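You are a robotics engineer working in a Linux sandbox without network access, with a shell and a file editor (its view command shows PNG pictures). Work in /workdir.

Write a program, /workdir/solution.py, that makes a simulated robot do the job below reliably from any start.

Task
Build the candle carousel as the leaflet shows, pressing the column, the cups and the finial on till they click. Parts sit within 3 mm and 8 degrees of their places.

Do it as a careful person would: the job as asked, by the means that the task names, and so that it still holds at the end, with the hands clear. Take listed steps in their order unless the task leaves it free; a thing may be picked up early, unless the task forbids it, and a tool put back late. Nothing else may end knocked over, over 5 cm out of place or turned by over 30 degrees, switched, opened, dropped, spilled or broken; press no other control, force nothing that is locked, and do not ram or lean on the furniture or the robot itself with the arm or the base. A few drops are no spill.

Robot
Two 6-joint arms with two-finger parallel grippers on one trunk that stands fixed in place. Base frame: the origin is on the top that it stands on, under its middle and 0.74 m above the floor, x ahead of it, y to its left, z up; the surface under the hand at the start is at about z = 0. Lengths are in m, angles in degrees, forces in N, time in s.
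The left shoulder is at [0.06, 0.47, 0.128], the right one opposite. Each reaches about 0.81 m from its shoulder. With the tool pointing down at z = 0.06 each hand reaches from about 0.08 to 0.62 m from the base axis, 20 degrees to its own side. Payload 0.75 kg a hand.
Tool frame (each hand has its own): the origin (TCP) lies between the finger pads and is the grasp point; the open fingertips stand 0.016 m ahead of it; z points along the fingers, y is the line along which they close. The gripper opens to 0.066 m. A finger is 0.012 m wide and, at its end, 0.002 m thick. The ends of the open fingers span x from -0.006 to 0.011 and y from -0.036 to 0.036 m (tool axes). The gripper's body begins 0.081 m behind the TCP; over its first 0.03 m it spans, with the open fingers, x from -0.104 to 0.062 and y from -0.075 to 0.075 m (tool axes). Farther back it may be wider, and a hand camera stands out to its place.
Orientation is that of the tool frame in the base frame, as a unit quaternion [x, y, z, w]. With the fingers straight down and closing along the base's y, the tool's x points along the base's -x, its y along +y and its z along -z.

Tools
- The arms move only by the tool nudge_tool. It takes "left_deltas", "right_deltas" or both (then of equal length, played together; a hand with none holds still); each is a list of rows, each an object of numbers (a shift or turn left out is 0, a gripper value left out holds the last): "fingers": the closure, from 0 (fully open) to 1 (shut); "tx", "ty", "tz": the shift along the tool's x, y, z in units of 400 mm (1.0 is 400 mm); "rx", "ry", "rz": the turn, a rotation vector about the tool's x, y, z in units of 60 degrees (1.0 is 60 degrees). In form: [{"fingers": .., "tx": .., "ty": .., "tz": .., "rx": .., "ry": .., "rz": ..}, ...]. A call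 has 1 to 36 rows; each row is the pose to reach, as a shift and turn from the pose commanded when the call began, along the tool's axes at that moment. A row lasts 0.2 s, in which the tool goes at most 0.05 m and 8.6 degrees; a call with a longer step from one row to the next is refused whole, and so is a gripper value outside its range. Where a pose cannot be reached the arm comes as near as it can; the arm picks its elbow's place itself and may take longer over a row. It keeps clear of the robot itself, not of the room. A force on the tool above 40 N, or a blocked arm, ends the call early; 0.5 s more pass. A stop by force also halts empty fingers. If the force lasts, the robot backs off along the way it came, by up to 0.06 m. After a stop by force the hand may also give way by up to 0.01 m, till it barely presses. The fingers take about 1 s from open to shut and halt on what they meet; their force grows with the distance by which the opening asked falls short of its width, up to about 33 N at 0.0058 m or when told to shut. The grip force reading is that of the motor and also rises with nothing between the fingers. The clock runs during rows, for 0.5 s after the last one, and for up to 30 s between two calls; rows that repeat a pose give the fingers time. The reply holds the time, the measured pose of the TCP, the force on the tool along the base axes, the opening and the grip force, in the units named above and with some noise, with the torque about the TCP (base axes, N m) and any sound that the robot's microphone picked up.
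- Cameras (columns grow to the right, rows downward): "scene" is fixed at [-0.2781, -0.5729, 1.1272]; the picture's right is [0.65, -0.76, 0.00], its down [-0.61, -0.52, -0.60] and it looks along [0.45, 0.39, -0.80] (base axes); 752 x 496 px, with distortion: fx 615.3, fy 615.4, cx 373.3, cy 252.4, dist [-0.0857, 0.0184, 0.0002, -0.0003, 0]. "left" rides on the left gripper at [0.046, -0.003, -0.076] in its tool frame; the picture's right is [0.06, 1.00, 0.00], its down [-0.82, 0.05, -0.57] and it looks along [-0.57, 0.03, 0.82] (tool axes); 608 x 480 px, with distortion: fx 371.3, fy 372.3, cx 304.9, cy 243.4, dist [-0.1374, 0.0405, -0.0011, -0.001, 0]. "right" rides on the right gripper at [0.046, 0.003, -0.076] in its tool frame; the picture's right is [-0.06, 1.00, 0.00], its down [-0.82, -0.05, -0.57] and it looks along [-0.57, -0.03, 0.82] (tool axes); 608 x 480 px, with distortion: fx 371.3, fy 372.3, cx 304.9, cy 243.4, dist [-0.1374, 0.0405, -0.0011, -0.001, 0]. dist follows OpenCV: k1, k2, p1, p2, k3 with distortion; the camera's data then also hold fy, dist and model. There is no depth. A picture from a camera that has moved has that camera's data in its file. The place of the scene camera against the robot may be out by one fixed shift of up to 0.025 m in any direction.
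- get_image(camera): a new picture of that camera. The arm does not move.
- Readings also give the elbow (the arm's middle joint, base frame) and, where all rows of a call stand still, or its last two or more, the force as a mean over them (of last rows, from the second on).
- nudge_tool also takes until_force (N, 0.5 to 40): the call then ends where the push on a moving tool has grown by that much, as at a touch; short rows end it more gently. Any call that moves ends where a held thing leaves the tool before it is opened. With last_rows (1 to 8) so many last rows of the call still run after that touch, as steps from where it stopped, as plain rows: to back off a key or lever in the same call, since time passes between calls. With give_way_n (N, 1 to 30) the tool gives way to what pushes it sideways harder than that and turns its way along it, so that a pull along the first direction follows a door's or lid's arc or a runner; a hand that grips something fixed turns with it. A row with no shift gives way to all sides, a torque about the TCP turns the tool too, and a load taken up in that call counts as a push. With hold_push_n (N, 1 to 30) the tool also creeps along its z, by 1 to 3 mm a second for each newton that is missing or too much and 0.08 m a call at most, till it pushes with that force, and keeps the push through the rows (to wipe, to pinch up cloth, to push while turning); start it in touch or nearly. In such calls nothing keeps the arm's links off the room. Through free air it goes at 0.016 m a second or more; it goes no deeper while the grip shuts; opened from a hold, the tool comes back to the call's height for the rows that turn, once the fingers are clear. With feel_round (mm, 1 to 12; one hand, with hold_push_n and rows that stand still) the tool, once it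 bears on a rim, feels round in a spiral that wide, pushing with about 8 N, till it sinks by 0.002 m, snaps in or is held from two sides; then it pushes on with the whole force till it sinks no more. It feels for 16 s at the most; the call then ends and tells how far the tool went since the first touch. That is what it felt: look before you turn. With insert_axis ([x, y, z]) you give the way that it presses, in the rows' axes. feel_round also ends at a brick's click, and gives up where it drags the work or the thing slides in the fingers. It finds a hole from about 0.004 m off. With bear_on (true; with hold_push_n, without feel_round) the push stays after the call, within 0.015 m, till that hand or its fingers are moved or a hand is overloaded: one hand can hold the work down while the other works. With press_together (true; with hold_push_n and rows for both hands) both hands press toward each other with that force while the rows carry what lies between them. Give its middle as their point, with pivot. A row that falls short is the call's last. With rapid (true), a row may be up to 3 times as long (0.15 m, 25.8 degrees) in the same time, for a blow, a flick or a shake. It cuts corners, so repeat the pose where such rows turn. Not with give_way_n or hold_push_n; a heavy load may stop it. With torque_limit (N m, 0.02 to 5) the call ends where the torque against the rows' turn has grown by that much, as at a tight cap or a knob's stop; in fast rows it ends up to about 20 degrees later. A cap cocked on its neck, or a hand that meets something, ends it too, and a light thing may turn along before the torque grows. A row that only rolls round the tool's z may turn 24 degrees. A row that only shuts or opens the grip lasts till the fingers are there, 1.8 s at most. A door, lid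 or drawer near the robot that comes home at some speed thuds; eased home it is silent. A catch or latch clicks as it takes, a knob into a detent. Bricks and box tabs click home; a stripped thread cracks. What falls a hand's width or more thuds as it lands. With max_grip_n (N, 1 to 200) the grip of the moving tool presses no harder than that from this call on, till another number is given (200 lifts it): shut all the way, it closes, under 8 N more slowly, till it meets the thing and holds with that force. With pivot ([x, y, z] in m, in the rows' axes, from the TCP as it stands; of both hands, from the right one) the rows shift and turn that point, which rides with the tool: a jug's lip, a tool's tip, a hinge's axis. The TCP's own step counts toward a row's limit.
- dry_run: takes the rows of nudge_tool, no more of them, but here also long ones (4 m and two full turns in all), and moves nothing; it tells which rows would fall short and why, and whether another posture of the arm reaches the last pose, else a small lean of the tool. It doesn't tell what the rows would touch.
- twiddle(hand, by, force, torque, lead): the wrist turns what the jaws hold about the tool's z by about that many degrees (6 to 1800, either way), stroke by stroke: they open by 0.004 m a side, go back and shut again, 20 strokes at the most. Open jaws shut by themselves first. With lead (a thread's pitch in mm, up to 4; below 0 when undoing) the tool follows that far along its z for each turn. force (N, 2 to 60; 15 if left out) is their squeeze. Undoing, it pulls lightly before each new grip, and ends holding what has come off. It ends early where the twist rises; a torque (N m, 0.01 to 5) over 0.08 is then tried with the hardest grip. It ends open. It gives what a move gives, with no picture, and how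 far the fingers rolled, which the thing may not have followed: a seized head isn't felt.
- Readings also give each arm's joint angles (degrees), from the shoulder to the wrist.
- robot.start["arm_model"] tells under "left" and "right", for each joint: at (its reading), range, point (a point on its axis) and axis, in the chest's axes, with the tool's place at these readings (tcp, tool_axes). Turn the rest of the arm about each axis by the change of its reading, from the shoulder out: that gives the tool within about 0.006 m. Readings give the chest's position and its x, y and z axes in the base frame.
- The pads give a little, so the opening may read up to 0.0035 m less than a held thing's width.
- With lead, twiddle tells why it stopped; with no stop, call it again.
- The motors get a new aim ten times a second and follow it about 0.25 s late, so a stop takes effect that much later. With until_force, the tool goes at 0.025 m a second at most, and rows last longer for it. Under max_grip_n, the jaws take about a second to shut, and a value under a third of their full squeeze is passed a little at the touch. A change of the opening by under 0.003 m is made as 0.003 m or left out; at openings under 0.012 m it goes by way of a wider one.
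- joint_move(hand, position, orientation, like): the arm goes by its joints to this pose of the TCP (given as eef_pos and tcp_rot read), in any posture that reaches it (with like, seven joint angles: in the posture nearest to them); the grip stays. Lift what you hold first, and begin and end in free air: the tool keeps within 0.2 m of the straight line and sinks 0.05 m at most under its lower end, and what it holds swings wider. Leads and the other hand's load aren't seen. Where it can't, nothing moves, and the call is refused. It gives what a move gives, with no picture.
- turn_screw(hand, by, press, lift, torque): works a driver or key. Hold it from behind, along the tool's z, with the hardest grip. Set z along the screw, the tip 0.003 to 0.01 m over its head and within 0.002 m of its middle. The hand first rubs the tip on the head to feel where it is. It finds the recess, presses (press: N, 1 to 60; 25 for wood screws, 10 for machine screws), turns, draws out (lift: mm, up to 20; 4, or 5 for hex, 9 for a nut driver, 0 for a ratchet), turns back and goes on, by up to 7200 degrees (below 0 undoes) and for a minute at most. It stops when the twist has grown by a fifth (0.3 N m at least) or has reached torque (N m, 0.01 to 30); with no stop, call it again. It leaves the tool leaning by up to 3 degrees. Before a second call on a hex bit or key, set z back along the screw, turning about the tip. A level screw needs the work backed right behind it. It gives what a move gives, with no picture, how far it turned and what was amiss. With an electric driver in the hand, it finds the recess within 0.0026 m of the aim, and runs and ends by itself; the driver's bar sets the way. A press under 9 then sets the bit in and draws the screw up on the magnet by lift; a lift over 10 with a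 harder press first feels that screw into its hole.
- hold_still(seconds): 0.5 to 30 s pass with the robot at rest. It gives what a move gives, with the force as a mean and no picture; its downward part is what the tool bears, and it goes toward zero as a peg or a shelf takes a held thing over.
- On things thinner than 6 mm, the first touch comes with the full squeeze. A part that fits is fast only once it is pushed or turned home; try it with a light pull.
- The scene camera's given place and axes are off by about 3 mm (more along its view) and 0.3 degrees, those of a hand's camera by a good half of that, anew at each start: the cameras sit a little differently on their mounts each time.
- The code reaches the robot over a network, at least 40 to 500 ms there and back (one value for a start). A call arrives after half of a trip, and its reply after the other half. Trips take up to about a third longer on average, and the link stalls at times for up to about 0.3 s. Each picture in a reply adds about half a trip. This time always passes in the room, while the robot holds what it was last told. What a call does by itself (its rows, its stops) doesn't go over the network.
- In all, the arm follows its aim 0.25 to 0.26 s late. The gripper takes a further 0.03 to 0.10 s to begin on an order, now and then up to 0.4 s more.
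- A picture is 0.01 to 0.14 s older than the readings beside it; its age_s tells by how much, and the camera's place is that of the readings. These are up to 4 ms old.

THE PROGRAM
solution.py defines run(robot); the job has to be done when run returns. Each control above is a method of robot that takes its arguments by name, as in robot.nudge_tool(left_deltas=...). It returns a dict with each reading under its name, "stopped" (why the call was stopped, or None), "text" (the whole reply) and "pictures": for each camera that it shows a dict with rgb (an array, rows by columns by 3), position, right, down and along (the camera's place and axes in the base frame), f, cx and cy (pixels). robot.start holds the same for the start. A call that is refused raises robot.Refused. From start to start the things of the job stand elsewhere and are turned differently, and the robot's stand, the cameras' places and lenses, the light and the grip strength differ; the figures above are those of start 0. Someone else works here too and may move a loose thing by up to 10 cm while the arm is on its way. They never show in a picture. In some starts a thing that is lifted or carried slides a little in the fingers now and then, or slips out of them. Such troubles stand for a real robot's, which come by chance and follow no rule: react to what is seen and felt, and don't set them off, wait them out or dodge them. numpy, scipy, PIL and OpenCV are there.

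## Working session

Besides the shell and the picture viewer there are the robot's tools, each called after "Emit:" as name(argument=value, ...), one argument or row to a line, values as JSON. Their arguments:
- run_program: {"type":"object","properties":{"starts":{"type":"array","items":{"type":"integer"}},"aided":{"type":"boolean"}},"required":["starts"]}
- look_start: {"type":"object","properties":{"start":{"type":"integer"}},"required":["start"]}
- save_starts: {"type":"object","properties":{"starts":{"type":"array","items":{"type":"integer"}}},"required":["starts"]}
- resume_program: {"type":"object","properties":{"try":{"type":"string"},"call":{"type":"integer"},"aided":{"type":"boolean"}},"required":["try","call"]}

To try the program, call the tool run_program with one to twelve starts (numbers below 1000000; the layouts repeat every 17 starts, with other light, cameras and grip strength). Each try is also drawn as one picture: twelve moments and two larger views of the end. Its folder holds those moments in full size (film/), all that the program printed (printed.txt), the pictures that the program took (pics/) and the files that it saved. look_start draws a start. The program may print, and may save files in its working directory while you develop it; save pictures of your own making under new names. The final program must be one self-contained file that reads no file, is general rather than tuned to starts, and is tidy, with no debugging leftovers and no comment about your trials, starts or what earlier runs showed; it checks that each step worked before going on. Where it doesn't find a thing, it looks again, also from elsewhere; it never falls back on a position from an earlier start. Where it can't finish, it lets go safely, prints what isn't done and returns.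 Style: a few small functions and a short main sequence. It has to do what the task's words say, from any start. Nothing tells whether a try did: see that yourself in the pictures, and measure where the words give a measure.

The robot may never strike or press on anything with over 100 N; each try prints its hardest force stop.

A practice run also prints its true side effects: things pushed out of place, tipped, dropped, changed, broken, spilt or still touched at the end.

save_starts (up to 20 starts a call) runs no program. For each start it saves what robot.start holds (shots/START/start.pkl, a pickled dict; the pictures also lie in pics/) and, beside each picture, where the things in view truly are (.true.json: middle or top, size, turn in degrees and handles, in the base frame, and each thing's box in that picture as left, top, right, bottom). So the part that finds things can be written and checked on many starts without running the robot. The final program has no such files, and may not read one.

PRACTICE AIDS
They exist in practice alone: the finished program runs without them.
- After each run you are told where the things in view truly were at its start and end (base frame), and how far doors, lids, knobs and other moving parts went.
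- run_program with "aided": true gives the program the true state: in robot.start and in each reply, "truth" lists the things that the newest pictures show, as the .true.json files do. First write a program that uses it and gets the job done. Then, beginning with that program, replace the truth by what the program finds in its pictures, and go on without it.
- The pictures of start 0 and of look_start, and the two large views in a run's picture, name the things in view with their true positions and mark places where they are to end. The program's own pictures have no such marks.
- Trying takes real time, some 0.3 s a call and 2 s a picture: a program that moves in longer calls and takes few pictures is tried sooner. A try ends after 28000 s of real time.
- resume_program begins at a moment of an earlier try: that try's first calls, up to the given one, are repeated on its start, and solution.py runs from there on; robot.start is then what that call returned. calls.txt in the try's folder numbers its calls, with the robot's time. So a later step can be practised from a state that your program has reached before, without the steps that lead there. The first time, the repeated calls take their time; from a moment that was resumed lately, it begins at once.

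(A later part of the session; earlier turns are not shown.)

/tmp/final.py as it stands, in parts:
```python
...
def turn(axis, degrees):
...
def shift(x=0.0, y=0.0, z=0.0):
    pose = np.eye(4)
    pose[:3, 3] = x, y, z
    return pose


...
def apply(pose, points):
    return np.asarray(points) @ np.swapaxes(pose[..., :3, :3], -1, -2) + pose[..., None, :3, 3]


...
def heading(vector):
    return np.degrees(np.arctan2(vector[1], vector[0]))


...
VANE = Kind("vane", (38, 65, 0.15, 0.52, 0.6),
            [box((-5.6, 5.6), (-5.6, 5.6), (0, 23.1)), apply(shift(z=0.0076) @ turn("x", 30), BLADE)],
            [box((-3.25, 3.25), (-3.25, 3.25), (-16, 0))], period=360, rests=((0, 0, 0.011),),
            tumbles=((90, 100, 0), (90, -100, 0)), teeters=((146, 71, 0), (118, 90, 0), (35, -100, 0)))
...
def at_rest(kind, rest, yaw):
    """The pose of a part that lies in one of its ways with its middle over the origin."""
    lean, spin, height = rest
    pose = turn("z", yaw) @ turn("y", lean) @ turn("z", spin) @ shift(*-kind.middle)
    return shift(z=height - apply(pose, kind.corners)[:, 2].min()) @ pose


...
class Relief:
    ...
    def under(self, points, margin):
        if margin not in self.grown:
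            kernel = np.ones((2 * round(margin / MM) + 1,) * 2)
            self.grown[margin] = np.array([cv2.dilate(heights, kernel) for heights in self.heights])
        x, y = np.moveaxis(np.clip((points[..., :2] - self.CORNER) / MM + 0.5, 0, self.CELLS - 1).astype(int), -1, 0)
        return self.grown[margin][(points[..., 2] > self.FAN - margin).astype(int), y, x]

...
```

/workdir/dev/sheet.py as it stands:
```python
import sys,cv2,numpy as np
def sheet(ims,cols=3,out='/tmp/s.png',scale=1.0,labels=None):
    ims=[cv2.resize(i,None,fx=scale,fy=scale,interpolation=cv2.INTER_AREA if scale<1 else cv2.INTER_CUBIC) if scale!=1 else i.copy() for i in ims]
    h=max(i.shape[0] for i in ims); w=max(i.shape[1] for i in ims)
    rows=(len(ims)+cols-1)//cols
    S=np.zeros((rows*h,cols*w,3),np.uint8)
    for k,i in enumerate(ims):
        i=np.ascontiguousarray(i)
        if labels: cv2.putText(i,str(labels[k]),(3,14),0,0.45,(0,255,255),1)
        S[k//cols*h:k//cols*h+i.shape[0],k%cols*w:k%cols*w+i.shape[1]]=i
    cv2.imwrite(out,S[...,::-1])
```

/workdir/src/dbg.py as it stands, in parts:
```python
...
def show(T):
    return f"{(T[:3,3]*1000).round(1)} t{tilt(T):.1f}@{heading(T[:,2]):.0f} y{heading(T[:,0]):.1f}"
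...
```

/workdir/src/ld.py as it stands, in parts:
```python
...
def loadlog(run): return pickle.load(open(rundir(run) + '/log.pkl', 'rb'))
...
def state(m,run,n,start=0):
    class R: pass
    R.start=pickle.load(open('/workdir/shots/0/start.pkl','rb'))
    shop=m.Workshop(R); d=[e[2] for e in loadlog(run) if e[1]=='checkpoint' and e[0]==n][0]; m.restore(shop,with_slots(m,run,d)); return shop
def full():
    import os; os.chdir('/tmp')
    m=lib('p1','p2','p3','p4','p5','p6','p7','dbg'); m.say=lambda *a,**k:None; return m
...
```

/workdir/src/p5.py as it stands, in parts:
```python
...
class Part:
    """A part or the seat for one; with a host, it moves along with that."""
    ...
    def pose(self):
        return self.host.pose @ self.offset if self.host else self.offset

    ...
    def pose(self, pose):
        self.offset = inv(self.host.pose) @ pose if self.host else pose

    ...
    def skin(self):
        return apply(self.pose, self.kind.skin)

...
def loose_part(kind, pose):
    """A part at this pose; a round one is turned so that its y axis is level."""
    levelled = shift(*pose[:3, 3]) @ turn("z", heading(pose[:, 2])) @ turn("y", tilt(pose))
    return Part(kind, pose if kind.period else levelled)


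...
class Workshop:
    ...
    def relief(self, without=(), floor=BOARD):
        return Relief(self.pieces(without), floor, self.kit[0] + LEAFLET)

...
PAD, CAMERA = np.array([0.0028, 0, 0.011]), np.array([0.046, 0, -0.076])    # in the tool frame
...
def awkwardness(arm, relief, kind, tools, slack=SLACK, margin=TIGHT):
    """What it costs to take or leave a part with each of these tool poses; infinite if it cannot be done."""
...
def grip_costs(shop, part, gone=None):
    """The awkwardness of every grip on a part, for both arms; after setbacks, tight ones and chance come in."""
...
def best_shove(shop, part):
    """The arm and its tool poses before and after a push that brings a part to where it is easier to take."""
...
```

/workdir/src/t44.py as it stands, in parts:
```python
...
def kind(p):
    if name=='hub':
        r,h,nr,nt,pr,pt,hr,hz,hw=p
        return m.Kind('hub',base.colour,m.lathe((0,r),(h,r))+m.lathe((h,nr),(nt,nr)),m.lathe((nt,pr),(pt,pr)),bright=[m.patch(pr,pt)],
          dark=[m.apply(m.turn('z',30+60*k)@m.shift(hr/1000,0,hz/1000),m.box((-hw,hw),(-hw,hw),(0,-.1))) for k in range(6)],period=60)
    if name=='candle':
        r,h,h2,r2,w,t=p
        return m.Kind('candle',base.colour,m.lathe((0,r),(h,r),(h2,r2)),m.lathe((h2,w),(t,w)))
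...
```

View /workdir/runs/034_start471/film.png

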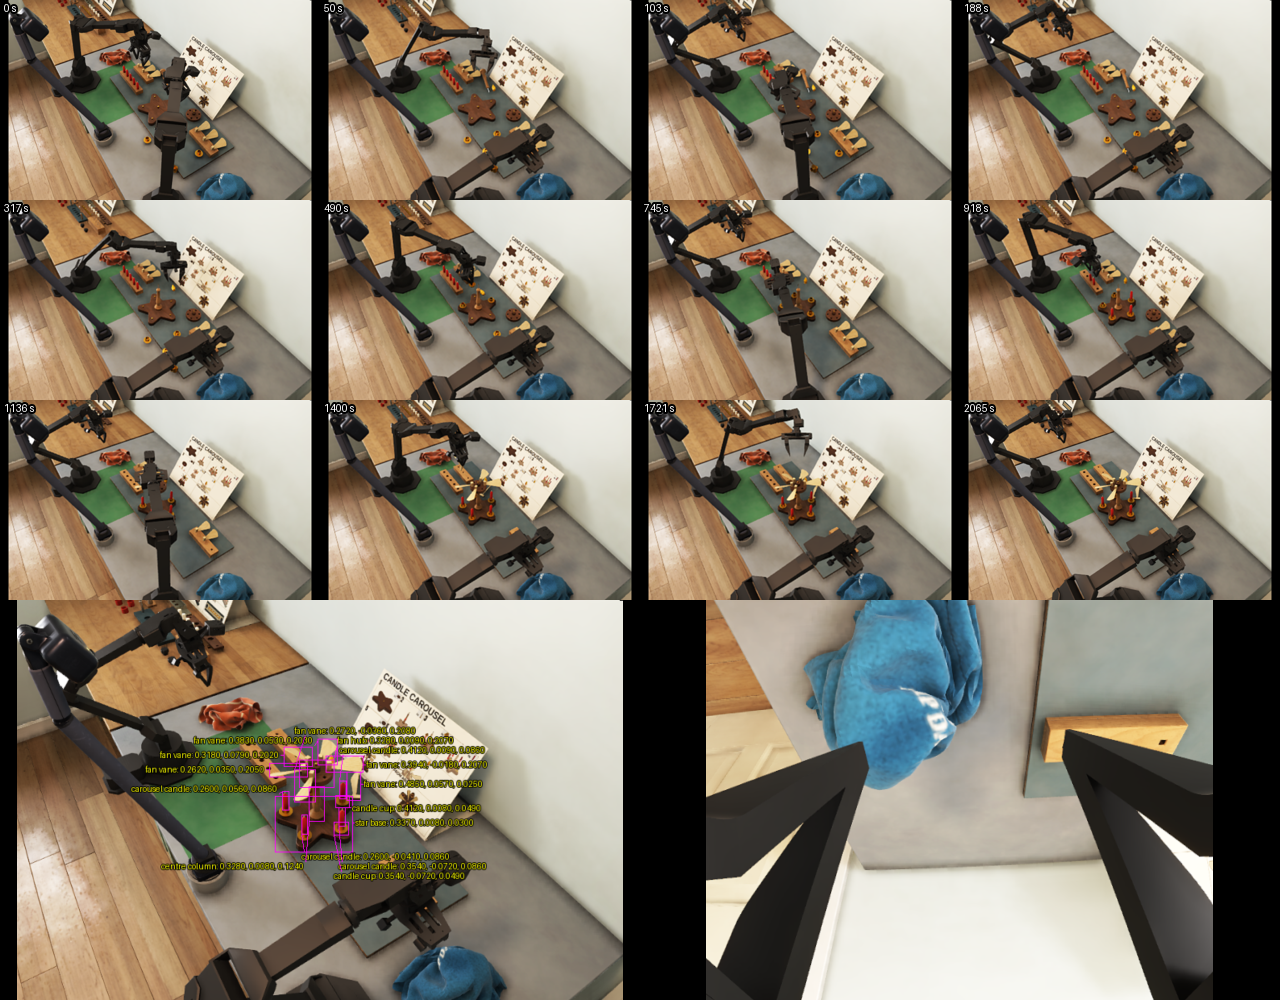

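```bash
cd /workdir/runs; ls 034_start467/pics | tail -8; python - <<'E'
import glob,json,numpy as np,cv2
tiles=[]
for d in sorted(glob.glob('034_*')):
    ps=sorted(glob.glob(d+'/pics/*.png'),key=lambda p:int(p.split('/')[-1].split('_')[0]))
    for p in ps[-2:]:
        im=cv2.imread(p)[0:400,70:540]
        im=cv2.resize(im,(282,240),interpolation=cv2.INTER_AREA)
        cv2.putText(im,d[-3:],(4,20),0,0.7,(0,255,255),2)
        tiles.append(im)
cv2.imwrite('/tmp/a.png',np.vstack([np.hstack(tiles[i:i+6]) for i in range(0,24,6)]))
E
```

```text
991_left.json
991_left.png
992_left.json
992_left.png
994_left.json
994_left.png
997_left.json
997_left.png
```

View /tmp/a.png

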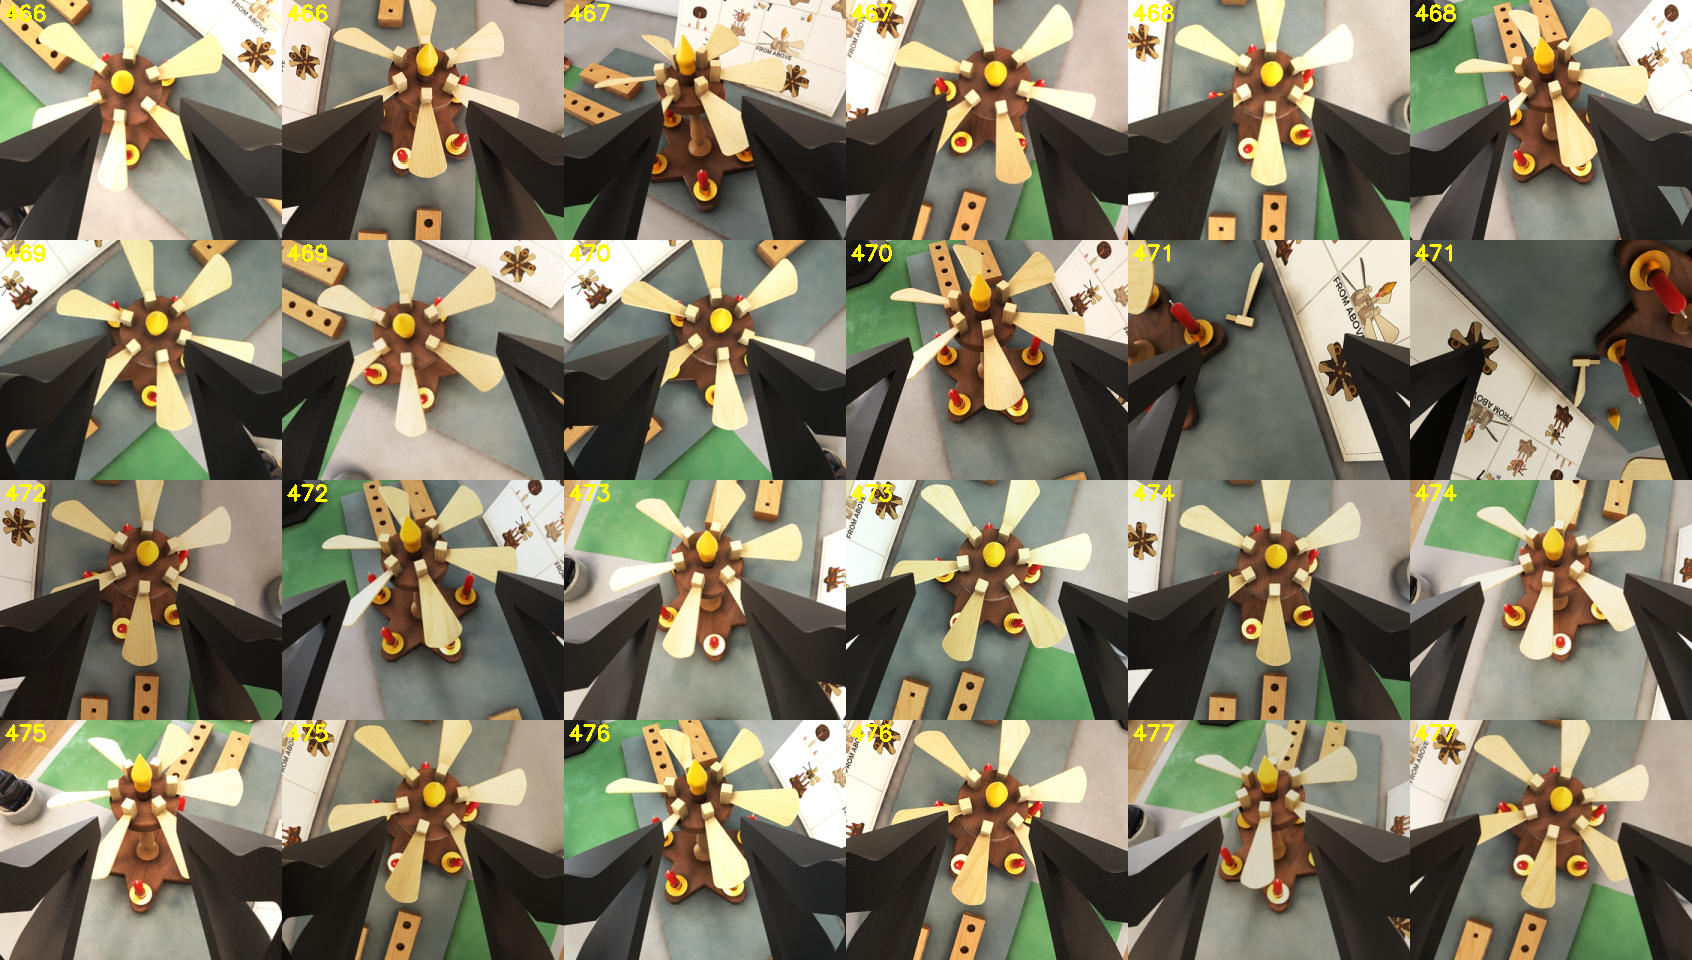

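```bash
cd /workdir/src; cat ld.py; cat mk.py; cat ed.py; cat t64.py; ls /workdir/runs/034_start471/pics | sort -n | grep png | tail -42 | tr '\n' ' '; ls /workdir; ls /workdir/shots | head -3
```

```text
import pickle, json, glob, sys, cv2, numpy as np, types
sys.path.insert(0,'/workdir/dev')
from sheet import sheet
np.set_printoptions(precision=2, suppress=True, linewidth=220)
def lib(*names):
    m = types.ModuleType("lib"); sys.modules["lib"] = m; exec(compile(''.join(open(f'/workdir/src/{n}.py').read() for n in names), 'lib', 'exec'), m.__dict__); return m
def rundir(run): return sorted(glob.glob(f'/workdir/runs/{run}*'))[0]
def loadlog(run): return pickle.load(open(rundir(run) + '/log.pkl', 'rb'))
def picture(run, n, side):
    b = f'{rundir(run)}/pics/{n:03d}_{side}'
    p = json.load(open(b + '.json')); p['rgb'] = cv2.imread(b + '.png')[..., ::-1].copy(); return p
JAWS = {}
for k, x in {('start0','left'):(0.05,0.55,0.04),('start0','right'):(1.46,0,0.58)}.items(): JAWS[k]=np.eye(4); JAWS[k][:3,3]=np.array(x)/1000
def views(run, m):
    """Rebuilds the logged views with the poses that the run had."""
    L = loadlog(run); files = sorted((f for f in glob.glob(rundir(run) + '/pics/*.png') if not f.split('/')[-1].startswith('000')), key=lambda f: int(f.split('/')[-1].split('_')[0]))
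    recs = [e for e in L if e[1] == 'view']; files = files[len(files) - len(recs):]
    class Lazy:
        def __len__(s): return len(recs)
        def n(s, n): return s[[e[0] for e in recs].index(n)]
        def info(s): return [(e[0], e[2].get('tag')) for e in recs]
        def __getitem__(s, k):
            n, _, d, _ = recs[k]; f = files[k]
            p = json.load(open(f[:-4] + '.json')); p['rgb'] = cv2.imread(f)[..., ::-1].copy()
            a = m.Arm.__new__(m.Arm); a.side = d['side']; a.sign = -1 if a.side == 'left' else 1
            a.shoulder = m.shift(0.06, -0.47 * a.sign, 0.128); a.mount = d['mount']; a.errors = d['errors']; a.jaws = d.get('jaws', JAWS.get((run.split('_')[1], a.side), np.eye(4))); a.reply = {a.side + '_opening': d['opening'], a.side + '_eef_pos': [0, 0, 0], a.side + '_tcp_rot': [0, 0, 0, 1]}; a.zero = np.zeros(3)
            v = m.View(p, a); v.arm = a; v.n = n; v.d = d; v.picture = p; return v
    return Lazy()
def truths(run):
    seen={}
    for e in loadlog(run):
        if e[1]=='get_image':
            for t in e[3].get('truth') or []: seen[(t['name'],tuple(t['centre']))]=t
    return list(seen.values())
RUNS=['008_start103']+['009_start%d'%s for s in (206,224,242,260,278,296,314,332)]
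def overlay(m,v,kind,pose,im=None,col=(0,80,255)):
    im=v.rgb.copy() if im is None else im
    for P in (kind.pieces,kind.bright,kind.dark):
        for u in v.project(m.outline(v,m.placed(pose,P),4)[0]): cv2.circle(im,(int(u[0]*8),int(u[1]*8)),6,col,-1,cv2.LINE_AA,3)
    return im
def zoom(m,v,items,centre,half,out=300):
    uv=v.project(np.array(centre)); r=half/np.linalg.norm(np.array(centre)-v.pose[:3,3])*v.focal; s=out/2/r
    A=np.array([[s,0,out/2-s*uv[0]],[0,s,out/2-s*uv[1]]]); im=cv2.warpAffine(v.rgb,A,(out,out),flags=cv2.INTER_CUBIC)
    for kind,pose in items:
        for P in (kind.pieces,kind.bright,kind.dark):
            U=v.project(m.outline(v,m.placed(pose,P),max(1.5,6/s))[0])
            for u,ok in zip(U@A[:,:2].T+A[:,2],v.shows(U)):
                if abs(u).max()<5000: cv2.circle(im,(int(u[0]*8),int(u[1]*8)),7,(0,80,255) if ok else (120,120,160),-1,cv2.LINE_AA,3)
    return im
def toframe(m,r):
    import re
    s=[t for t in truths(r) if t['name']=='star base'][0]['centre']; s=np.array([s[0]-.01,s[1],.012])
    l=open(rundir(r)+'/say.txt').readline(); p=np.array(re.search(r'\] \[(.*?)\]',l).group(1).split(),float)/1000; yaw=float(re.search(r'yaw (\S+)',l).group(1))
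    return m.shift(*p)@m.turn('z',yaw)@m.shift(*-s)
def state(m,run,n,start=0):
    class R: pass
    R.start=pickle.load(open('/workdir/shots/0/start.pkl','rb'))
    shop=m.Workshop(R); d=[e[2] for e in loadlog(run) if e[1]=='checkpoint' and e[0]==n][0]; m.restore(shop,with_slots(m,run,d)); return shop
def full():
    import os; os.chdir('/tmp')
    m=lib('p1','p2','p3','p4','p5','p6','p7','dbg'); m.say=lambda *a,**k:None; return m
def with_slots(m,run,d):
    if 'slots' not in d:
        first=[e[2] for e in loadlog(run) if e[1]=='checkpoint'][0]
        d['slots']=[p.pose for p in m.slots_under([m.Part(m.KINDS[k],p) for k,p in first['loose']])]
        for r in d['racks']: r[:,2]=np.minimum(r[:,2],.038)
    return d
import sys,pickle
from ld import *
s=''.join(open(f'/workdir/src/{n}.py').read() for n in ['p1','p2','p3','p4','p5','p6','p7','dbg',sys.argv[1]])
if len(sys.argv)>2:
    d=[e[2] for e in loadlog(sys.argv[2]) if e[1]=='checkpoint' and e[0]==int(sys.argv[3])][0]
    d=with_slots(full(),sys.argv[2],d)
    s=s.replace('RESUME = None','RESUME = '+repr(pickle.dumps(d)),1)
open('/workdir/solution.py','w').write(s); compile(s,'s','exec')
def ed(f,*pairs):
    s=open(f'/workdir/src/{f}.py').read()
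    for old,new in zip(pairs[::2],pairs[1::2]):
        assert s.count(old)==1,(f,s.count(old),old)
        s=s.replace(old,new)
    open(f'/workdir/src/{f}.py','w').write(s)
from ld import *
m=full()
def old(views):
    grey = np.percentile([view.lab[..., 0] for view in views], 80, axis=0).astype(np.float32)
    window, corners = np.mgrid[-22:22:0.25, -22:22:0.25].T, []
    for guess, inward in zip(views[0].project_held(m.FINGERTIPS), (-1, 1)):
        levels = m.sample(grey, guess + window)
        dark = window[levels < np.percentile(levels, [3, 60]).mean()]
        corners.append(guess + dark[np.argmax(dark @ [inward, -1])])
    fit = m.least_squares(lambda offset: (views[0].project_held(m.FINGERTIPS + offset) - corners).ravel(), np.zeros(3))
    return fit.x
for run in sys.argv[1:]:
    V=views(run,m); vs=[V[k] for k in range(1,26)]
    for s in ('left','right'):
        o=[v for v in vs if v.arm.side==s]; print(run[-3:],s,old(o)*1000,m.fingertip_offset(o)*1000)
978_left.png 981_left.png 984_left.png 989_left.png 990_left.png 994_left.png 997_left.png 1018_left.png 1023_left.png 1029_right.png 1045_left.png 1050_right.png 1056_left.png 1060_left.png 1079_left.png 1086_right.png 1092_left.png 1096_left.png 1111_left.png 1117_right.png 1123_left.png 1127_left.png 1132_left.png 1137_right.png 1142_left.png 1146_left.png 1151_left.png 1156_right.png 1162_left.png 1166_left.png 1172_left.png 1177_right.png 1183_left.png 1185_left.png 1200_left.png 1206_right.png 1213_left.png 1215_left.png 1236_right.png 1243_left.png 1250_right.png 1253_right.png bak29
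bak30
bak31
bak32
bak33
bak34
dev
final_v1.py
ins
lsall.py
pics
runs
shots
solution.py
src
st
start0
sy
0
1
10
```

```bash
cd /workdir/src; export OMP_NUM_THREADS=1; cat dbg.py | head -120; python - <<'E'
from ld import *
for run in ['033_start452','033_start453','033_start454','033_start455']:
    print(run,[(e[0],len(e[2]['built']),[k for k,_ in e[2]['loose']]) for e in loadlog(run) if e[1]=='checkpoint'][-4:])
E
```

```text
# ---------------------------------------------------------------- dev only
import pickle, time, os, traceback, sys
np.set_printoptions(precision=1, suppress=True, linewidth=220)
LOG = []
STATE = dict(n=0, t=0.0)
def say(*a, draw=None):
    open('say.txt', 'a').write(f"[{STATE['n']} {STATE['t']:.0f}s] " + ' '.join(map(str, a)) + '\n')
    if draw: LOG.append((draw[0].n, 'draw', dict(kind=draw[1].name, pose=draw[2].copy(), text=' '.join(map(str, a[:3]))), None))
def show(T):
    return f"{(T[:3,3]*1000).round(1)} t{tilt(T):.1f}@{heading(T[:,2]):.0f} y{heading(T[:,0]):.1f}"
class Spy:
    def __init__(s, robot):
        s.r = robot; s.start = robot.start
        if not {'left', 'right'} <= set(robot.start.get('pictures', {})):
            fake = dict(position=[0, 0, 0], right=[1, 0, 0], down=[0, 1, 0], along=[0, 0, 1])
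            s.start = {**robot.hold_still(seconds=0.5), 'pictures': dict(left=fake, right=fake)}
        s.Refused = robot.Refused; s.truth = robot.start.get('truth')
    def __getattr__(s, name):
        def f(**kw):
            STATE['n'] += 1
            r = getattr(s.r, name)(**kw)
            if 'time' in r: STATE['t'] = r['time']
            if r.get('truth'): s.truth = r['truth']
            extra = [l for l in r['text'].split('\n') if l and not l.startswith(('time', 'left_', 'right_', 'chest', 'left joints', 'right joints', 'stops so far'))]
            if name != 'get_image' and (extra or r['stopped']): say('NOTE', name, r['stopped'] or '', extra)
            LOG.append((STATE['n'], name, kw, {k: v for k, v in r.items() if k not in ('pictures', 'text', 'arm_model')}))
            return r
        return f
_look = Arm.look
def look(self):
    v = _look(self); v.n = STATE['n']
    LOG.append((STATE['n'], 'view', dict(side=self.side, pose=v.pose.copy(), given=v.given, errors=self.errors.copy(), mount=self.mount, jaws=self.jaws, tool=self.tool(), opening=self.read('opening'), tag=STATE.get('tag')), None))
    return v
Arm.look = look
_send = Arm.send
def send(self, *a, **k):
    _send(self, *a, **k)
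    LOG.append((STATE['n'], 'sent', dict(side=self.side, aim=self.aim.copy(), q=self.joints(), ideal=self.ideal_aim(self.joints()), by=sys._getframe(1).f_code.co_name), None))
Arm.send = send
def save(): pickle.dump(LOG, open('log.pkl', 'wb'))
def checkpoint(shop):
    seats = sum(shop.steps, [])
    d = dict(arms=[{k: v for k, v in a.__dict__.items() if k not in ('robot', 'reply', 'load')} for a in shop.arms], kit=shop.kit, racks=shop.racks, slots=[p.pose for p in shop.slots],
             loose=[(p.kind.name, p.pose) for p in shop.loose], star=shop.star.pose, busy=shop.busy and shop.busy.side,
             built=[(i, p.offset) for i, p in enumerate(seats) if p in shop.built], n=STATE['n'], t=STATE['t'],
             loads=[a.load and (a.load.kind.name, a.load.pose) for a in shop.arms], stumbles=shop.stumbles)
    LOG.append((STATE['n'], 'checkpoint', pickle.loads(pickle.dumps(d)), None)); say('checkpoint'); save()
KINDS = {k.name: k for k in (STAR, SLOT, COLUMN, CUP, CANDLE, HUB, VANE, FINIAL)}
def restore(shop, d):
    for a, s, l in zip(shop.arms, d['arms'], d.get('loads', [None, None])): a.__dict__.update(s); a.rising = a.rising.astype(bool); a.load = l and Part(KINDS[l[0]], l[1])
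    if 'jaws' not in d['arms'][0]: shop.arms[0].jaws = shift(0.00005, 0.00055, 0); shop.arms[1].jaws = shift(0.00146, 0, 0.00058)
    shop.slots = [Part(SLOT, p) for p in d.get('slots', [])]
    shop.kit, shop.racks = d['kit'], d['racks']; shop.star.pose = d['star']; shop.built = [shop.star]
    shop.loose = [Part(KINDS[k], p) for k, p in d['loose']]; shop.busy = {a.side: a for a in shop.arms}.get(d['busy'])
    STATE['n'] = d['n'] + 1; seats = sum(shop.steps, []); shop.stumbles = d.get('stumbles', 0); STATE['skip'] = not d.get('setback')
    for i, off in d['built']: seats[i].offset = seats[i].offset if seats[i].kind is VANE else off; shop.built.append(seats[i])
033_start452 [(915, 17, ['vane', 'finial']), (959, 18, ['finial']), (996, 18, ['finial']), (1022, 19, [])]
033_start453 [(1035, 17, ['vane', 'finial']), (1083, 18, ['finial']), (1119, 18, ['finial']), (1146, 19, [])]
033_start454 [(896, 17, ['vane', 'finial']), (944, 18, ['finial']), (984, 18, ['finial']), (1010, 19, [])]
033_start455 [(899, 17, ['vane', 'finial']), (943, 18, ['finial']), (976, 18, ['finial']), (1001, 19, [])]
```

```bash
cd /workdir/runs/034_start471/pics; python - <<'E'
import cv2,numpy as np
fs=['989_left','990_left','994_left','997_left','1018_left','1023_left','1029_right','1045_left','1050_right','1056_left','1060_left','1250_right']
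t=[cv2.putText(cv2.resize(cv2.imread(f+'.png'),(405,320),interpolation=cv2.INTER_AREA),f,(4,20),0,0.7,(0,255,255),2) for f in fs]
cv2.imwrite('/tmp/a.png',np.vstack([np.hstack(t[i:i+4]) for i in range(0,12,4)]))
E
sed -n 960,1010p ../calls.txt | tr '\n' ';' | cut -c1-1800
```

```text
960 1436.6 s nudge_tool;961 1440.5 s nudge_tool;962 1442.4 s nudge_tool;963 1442.5 s get_image;964 1446.5 s nudge_tool;965 1448.4 s nudge_tool;966 1449.3 s joint_move;967 1453.3 s nudge_tool;968 1454.6 s nudge_tool;969 1454.7 s get_image;970 1471.8 s nudge_tool;971 1473.1 s nudge_tool;972 1474.9 s nudge_tool;973 1475.8 s joint_move;974 1479.3 s nudge_tool;975 1480.5 s nudge_tool;976 1481.7 s nudge_tool;977 1482.9 s nudge_tool;978 1484.0 s nudge_tool;979 1486.5 s nudge_tool;980 1488.7 s nudge_tool;981 1492.2 s nudge_tool;982 1494.1 s nudge_tool;983 1497.6 s nudge_tool;984 1497.7 s get_image;985 1501.3 s nudge_tool;986 1502.2 s joint_move;987 1506.1 s nudge_tool;988 1507.2 s nudge_tool;989 1507.3 s get_image;990 1512.8 s nudge_tool;991 1513.9 s nudge_tool;992 1514.8 s joint_move;993 1518.7 s nudge_tool;994 1519.7 s nudge_tool;995 1519.8 s get_image;996 1525.3 s nudge_tool;997 1529.2 s nudge_tool;998 1532.4 s nudge_tool;999 1532.5 s get_image;1000 1538.9 s nudge_tool;1001 1542.9 s nudge_tool;1002 1546.8 s nudge_tool;1003 1549.3 s nudge_tool;1004 1550.5 s nudge_tool;1005 1551.6 s nudge_tool;1006 1552.8 s nudge_tool;1007 1553.9 s nudge_tool;1008 1554.9 s nudge_tool;1009 1556.0 s nudge_tool;1010 1559.1 s nudge_tool;
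```

View /tmp/a.png

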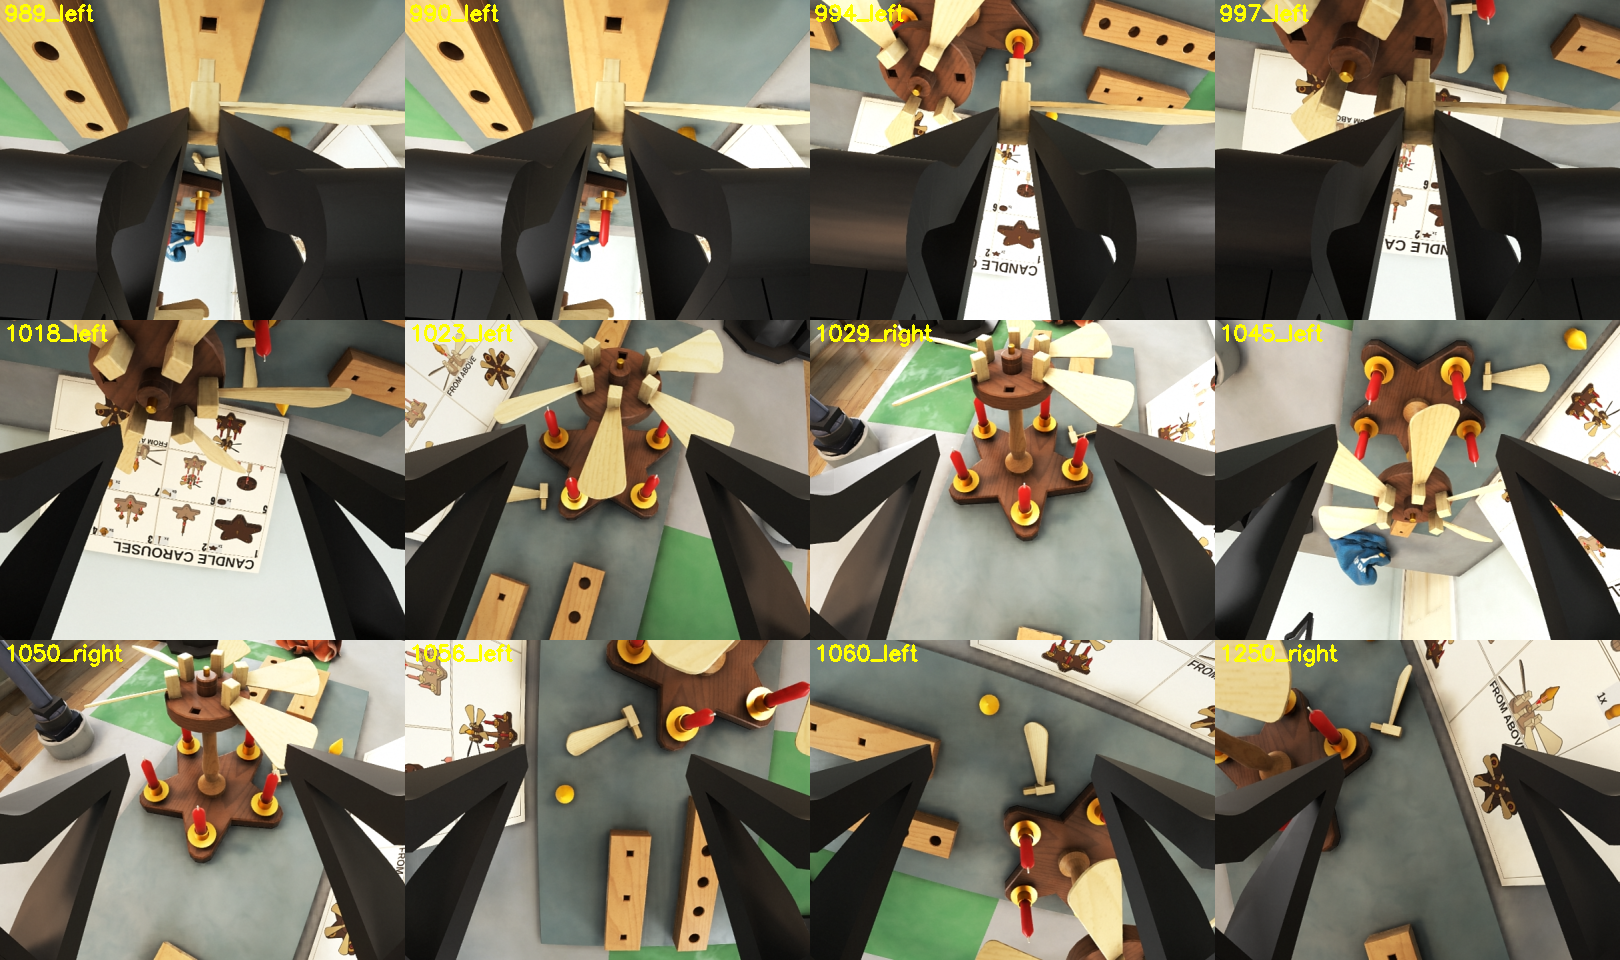

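```bash
cd /workdir/src; export OMP_NUM_THREADS=1; cat > t65.py <<'E'
from ld import *
import time
m=full()
shop=state(m,'033_start452',915)
print(m.show(shop.star.pose),[(p.kind.name,m.show(p.pose)) for p in shop.loose],[m.show(s.pose) for s in shop.slots])
shop.loose=[p for p in shop.loose if p.kind is not m.VANE]
dice=np.random.default_rng(1); c=shop.star.pose[:2,3]; shop.stumbles=1
relief0=shop.relief(floor=0)
def pinches(part,roll):
    out=[]
    for x in (0.05,0.062,0.074):
      for flip in (0,180):
        p=m.apply(part.pose,[[x,0,0.0076]])[0]
        n=(part.pose@m.turn('x',30))[:3,2]; az=m.heading(n)+90+flip
        for lean in range(-60,61,15):
            T=m.turn('z',az); s=np.sign(T[:3,1]@n)*np.sign(n[2])
            out.append(m.shift(*p)@T@m.turn('x',s*roll)@m.turn('y',180-lean)@m.shift(-m.PAD[0],0,-0.011))
    return np.array(out)
res=[]
t=time.time()
while len(res)<150:
    xy=c+dice.uniform([-0.2,-0.22],[0.2,0.22]); rest=m.VANE.tumbles[dice.integers(2)]
    floor=m.BOARD if xy[0]>shop.kit[0]-0.122 else 0
    part=m.Part(m.VANE,m.shift(*xy,floor)@m.at_rest(m.VANE,rest,dice.uniform(0,360)))
    sk=part.skin()
    if (relief0.under(sk,0)>sk[:,2]).any(): continue
    shop.loose.append(part)
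    g=m.grip_costs(shop,part).min()
    sh=None; b=[]
    if np.isinf(g):
        sh=m.best_shove(shop,part)[0] is not None
        rel=shop.relief([part],part.floor())
        b=[min(m.awkwardness(a,rel,m.VANE,pinches(part,r),0.006).min() for a in shop.arms) for r in (0,18)]
        print((xy-c)*1000,'block',(part.pose[:2,3]-c)*1000,'shove',sh,'blade',np.array(b),flush=True)
    shop.loose.remove(part); res.append((np.isfinite(g),sh,len(b) and np.isfinite(b).any()))
print(len(res),'take',sum(r[0] for r in res),'shove',sum(bool(r[1]) for r in res),'blade only',sum(bool(r[2]) and not r[1] for r in res),'dead',sum(not any(r) for r in res),time.time()-t)
E
timeout 560 python t65.py
```

```text
[334.2   6.9  13.8] t0.2@26 y-0.2 [('vane', '[410.8 370.1  40.9] t2.7@4 y-0.2'), ('finial', '[492.1 170.5  12.5] t0.2@-167 y-167.4')] ['[410.5 308.   40.7] t0.0@0 y-0.1', '[410.3 245.8  40.7] t0.0@0 y-0.2', '[ 409.8 -231.2   40.7] t0.0@0 y0.1', '[410.8 370.1  40.7] t0.0@0 y-0.2', '[ 409.7 -292.7   40.7] t0.0@0 y-0.2', '[ 409.5 -354.4   40.7] t0.0@0 y-0.8']
[ 120.9 -135.8] block [  93.2 -105.7] shove True blade [0.  1.9]
[109.9 128.1] block [140.4 100.9] shove True blade [0.  1.9]
[167.1  83.4] block [176.6  43.6] shove True blade [ 0. inf]
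[189.9  55.1] block [204.6  16.9] shove False blade [ 0. inf]
[149.8 -35.7] block [159.    4.2] shove True blade [0.1 1.9]
[ 58.3 196.6] block [ 18.2 204.8] shove True blade [inf 3.1]
[  48.1 -110. ] block [ 79.3 -83.5] shove False blade [0.3 inf]
[178.8  65.5] block [186.   25.2] shove False blade [0.  1.9]
[ 161.6 -177. ] block [ 181.5 -141.3] shove True blade [0.  1.9]
[156.7 -35.5] block [197.2 -41.2] shove True blade [inf inf]
[-192.1  -92.9] block [-206.5  -54.6] shove True blade [0.  2.3]
[-144.8  -33.3] block [-144.2    7.6] shove True blade [0.  2.2]
[  91.4 -162.5] block [  96.1 -121.8] shove True blade [0.  1.9]
[70.2 96.6] block [96.7 65.4] shove False blade [0.2 1.9]
[163.3 112.1] block [194.9  86.1] shove True blade [0.  3.4]
[   7.1 -163.4] block [  10.2 -122.6] shove True blade [0.  1.9]
[148.3 -51.2] block [156.8 -11.1] shove True blade [0.  1.9]
[ 157.9 -100.4] block [190.5 -75.6] shove True blade [ 0. inf]
[ 173.1 -148.6] block [ 204.8 -122.7] shove True blade [0.  1.9]
[ 110.3 -112.8] block [111.8 -71.8] shove True blade [0.  1.9]
[100.1  90.5] block [60.4 80.4] shove True blade [ 0. inf]
[120.4 -73.6] block [159.  -60.2] shove True blade [inf inf]
[-155.8  -24. ] block [-157.4   16.9] shove True blade [0.  2.1]
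[ 128.3 -115.8] block [103.2 -83.4] shove True blade [0.  1.9]
[-196.1  -76.1] block [-188.  -36.] shove True blade [0.  2.1]
[ -61.  -136.2] block [-60.2 -95.3] shove True blade [0.  1.9]
[121.5 -16.5] block [120.6  24.4] shove False blade [inf 3.2]
[ -41.3 -127.3] block [-14.7 -96.2] shove True blade [0.2 2.5]
[ 87.6 119.1] block [65.4 84.7] shove True blade [0.  1.9]
[154.  112.7] block [141.8  73.6] shove True blade [ 0. inf]
[ -93.8 -135.2] block [-107.2  -96.5] shove True blade [0.  1.9]
[143.9 -85.4] block [182.4 -71.4] shove True blade [inf inf]
[173.6 202.7] block [213.2 213.2] shove True blade [0.  1.9]
150 take 117 shove 28 blade only 5 dead 0 125.8717737197876
```

```bash
cd /workdir/src; export OMP_NUM_THREADS=1; cat > t66.py <<'E'
from ld import *
import time
m=full()
cps=[(e[0],len(e[2]['built']),[k for k,_ in e[2]['loose']]) for e in loadlog('033_start452') if e[1]=='checkpoint']
for kind,nb,N in [(m.FINIAL,18,50),(m.CANDLE,10,50),(m.HUB,11,30),(m.CUP,5,50)]:
    n=[c[0] for c in cps if c[1]==nb][0]
    shop=state(m,'033_start452',n)
    shop.loose=[p for p in shop.loose if p.kind is not kind]
    dice=np.random.default_rng(1); c=shop.star.pose[:2,3]; shop.stumbles=1
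    relief0=shop.relief(floor=0); res=[]; t=time.time()
    while len(res)<N:
        xy=c+dice.uniform([-0.2,-0.22],[0.2,0.22]); rest=kind.tumbles[dice.integers(len(kind.tumbles))]
        floor=m.BOARD if xy[0]>shop.kit[0]-0.122 else 0
        part=m.loose_part(kind,m.shift(*xy,floor)@m.at_rest(kind,rest,dice.uniform(0,360)))
        sk=part.skin()
        if (relief0.under(sk,0)>sk[:,2]).any(): continue
        shop.loose.append(part)
        g=m.grip_costs(shop,part).min(); sh=None
        if np.isinf(g):
            sh=m.best_shove(shop,part)[0] is not None
            if not sh: print(' dead',kind.name,(xy-c)*1000,rest,flush=True)
        shop.loose.remove(part); res.append((np.isfinite(g),sh))
    print(kind.name,len(res),'take',sum(r[0] for r in res),'shove',sum(bool(r[1]) for r in res),'dead',sum(not any(r) for r in res),time.time()-t,flush=True)
E
timeout 570 python t66.py; cat x3.py; cat x9.py; grep -n "def shove" -A22 p6.py; grep -n "def advance" -A22 p7.py
```

```text
 dead finial [  4.4 111.3] (112.5, 0, 0)
 dead finial [-39.3 -90.1] (82.6, 0, 0)
finial 50 take 46 shove 2 dead 2 28.11982226371765
candle 50 take 50 shove 0 dead 0 23.436588287353516
 dead hub [ 49.4 121.7] (147, 0, 0)
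 dead hub [ 88.  147.7] (147, 0, 0)
 dead hub [167.1  83.4] (147, 0, 0)
 dead hub [-85.  124.4] (147, 0, 0)
 dead hub [ 180.8 -152.1] (147, 0, 0)
hub 30 take 13 shove 12 dead 5 61.72619104385376
cup 50 take 40 shove 10 dead 0 56.977083683013916
RESUME = None
_run, _take_stock = run, take_stock
def take_stock(shop):
    global RESUME
    if RESUME: restore(shop, pickle.loads(RESUME)); RESUME = None
    elif shop.built: checkpoint(shop); LOG[-1][2]['setback'] = True
    if not STATE.pop('skip', False): _take_stock(shop); checkpoint(shop)
def run(robot):
    try: _run(Spy(robot))
    except Exception: say(traceback.format_exc()[-900:]); print('CRASH')
    finally: save()
RESUME = None
_take_stock, _travel, _take, _advance = take_stock, travel, take, advance
DROPS, COUNT = {}, {}
class Enough(Exception): pass
def take_stock(shop):
    global RESUME
    if RESUME: restore(shop, pickle.loads(RESUME)); RESUME = None
    elif shop.built: checkpoint(shop); LOG[-1][2]['setback'] = True
    if not STATE.pop('skip', False): _take_stock(shop); checkpoint(shop)
def take(shop, arm, part, grip):
    _take(shop, arm, part, grip)
    if not shop.stumbles:
        COUNT[part.kind] = COUNT.get(part.kind, 0) + 1
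        STATE['drop'] = DROPS.pop((part.kind, COUNT[part.kind]), None)
def advance(shop, seats):
    if seats[0].kind is VANE: raise Enough
    _advance(shop, seats)
def travel(arm, relief, goal):
    share = arm.load and STATE.pop('drop', None)
    if share and share > 1: STATE['drop'], share = 1, None
    if not share: return _travel(arm, relief, goal)
    arm.follow = lambda path, **k: Arm.follow(arm, path[:max(1, int(share * len(path)))])
    try: _travel(arm, relief, goal)
    finally: del arm.follow
    say('DROP', arm.load.kind.name, show(arm.tool() @ arm.load.pose))
    arm.set_opening(HANDLING[arm.load.kind].width + 0.012)
    raise Setback(f'dropped {arm.load.kind.name}')
def run(robot):
    rng = np.random.default_rng(int(abs(np.sum(robot.start['left_eef_pos']) * 1e6)))
    keys = [(COLUMN, 1)] * int(rng.random() < 0.6) + [(CUP, int(k) + 1) for k in rng.permutation(5)[:4]] + [(CANDLE, int(k) + 1) for k in rng.permutation(5)[:2]] + [(HUB, 1)]
    for key in keys: DROPS[key] = rng.uniform(0.25, 1.25)
    try:
        robot = Spy(robot); shop, troubles = Workshop(robot), (Setback, robot.Refused)
        try:
            while shop.stumbles < 7:
                try: take_stock(shop); build(shop); break
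                except troubles as trouble: say('SETBACK', trouble); shop.stumbles += 1
            print('GIVEN UP'); say('GIVEN UP')
        except Enough: print('built up to the hub')
        finish(shop, troubles)
    except Exception: say(traceback.format_exc()[-900:]); print('CRASH')
    finally: save()
336:def shove(shop, part):
337-    """Pushes a part along the table with shut fingers; whether that can be done or not, it is then sought anew."""
338-    arm, start, end = best_shove(shop, part)
339-    if not arm:
340-        return shop.loose.remove(part)
341-    say("SHOVE", part.kind.name, arm.side, show(part.pose), "tool", show(start), (end - start)[:3, 3] / MM)
342-    shop.use(arm)
343-    arm.set_opening(0)
344-    travel(arm, shop.relief(), arm.solve(start @ shift(z=-STAND_OFF)))
345-    arm.glide(start @ shift(z=-0.022))
346-    close_in(arm, start)
347-    shop.loose.remove(part)
348-    arm.glide(end, 0.15)
349-    withdraw(arm)
350-
351-
352-def press_finial(shop, finial, seat):
353-    """Presses the finial, which stands on its pin, till it clicks: the fingers bear on its cone like a fork."""
354-    leans = np.array([[0], [73], [-73], [66], [-66], [59], [-59]])
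355-    forks = shift(z=0.034) @ pointing_down(np.arange(0, 360, 15), leans) @ shift(*-FORK)
356-    costs = np.array([awkwardness(arm, shop.relief([finial]), FINIAL, seat.pose @ forks) for arm in shop.arms])
357-    costs += np.minimum(abs(leans), 73 - abs(leans)) / 14 + shop.stumbles * shop.dice.random(costs.shape)
358-    if np.isinf(costs.min()):
73:def advance(shop, seats):
74-    """Makes the next move toward filling these seats."""
75-    if seats[0].kind is VANE and len(seats) < STOCK[VANE] and (angle := fan_turn(shop, seats)):
76-        return turn_fan(shop, seats[0].host, angle)
77-    for arm in shop.arms:
78-        if arm.load:
79-            shop.use(arm)
80-            own = [seat for seat in seats if seat.kind is arm.load.kind and shop.stumbles % 3]
81-            return deliver(shop, arm, own + shop.stands(arm.load.kind) * (shop.stumbles < 6))
82-    for finial in shop.due(FINIAL):
83-        if seats[0].kind is FINIAL and sits_in(seats[0], finial.pose, 8 * MM):
84-            return press_finial(shop, finial, seats[0])
85-    if planned := next_move(shop, seats):
86-        return move(shop, *planned)
87-    shove(shop, max(shop.due(seats[0].kind), key=lambda part: tilt(part.pose)))
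88-    raise Setback(f"a {seats[0].kind.name} lay where no hand could take it")
89-
90-
91-def build(shop):
92-    """Works through the leaflet's steps from where the work stands, and checks the result."""
93-    for seats in shop.steps:
94-        if shop.free(seats) and seats[0].kind in (CUP, CANDLE, HUB) and not any(arm.load for arm in shop.arms):
95-            for early in finial_moves(shop):
```

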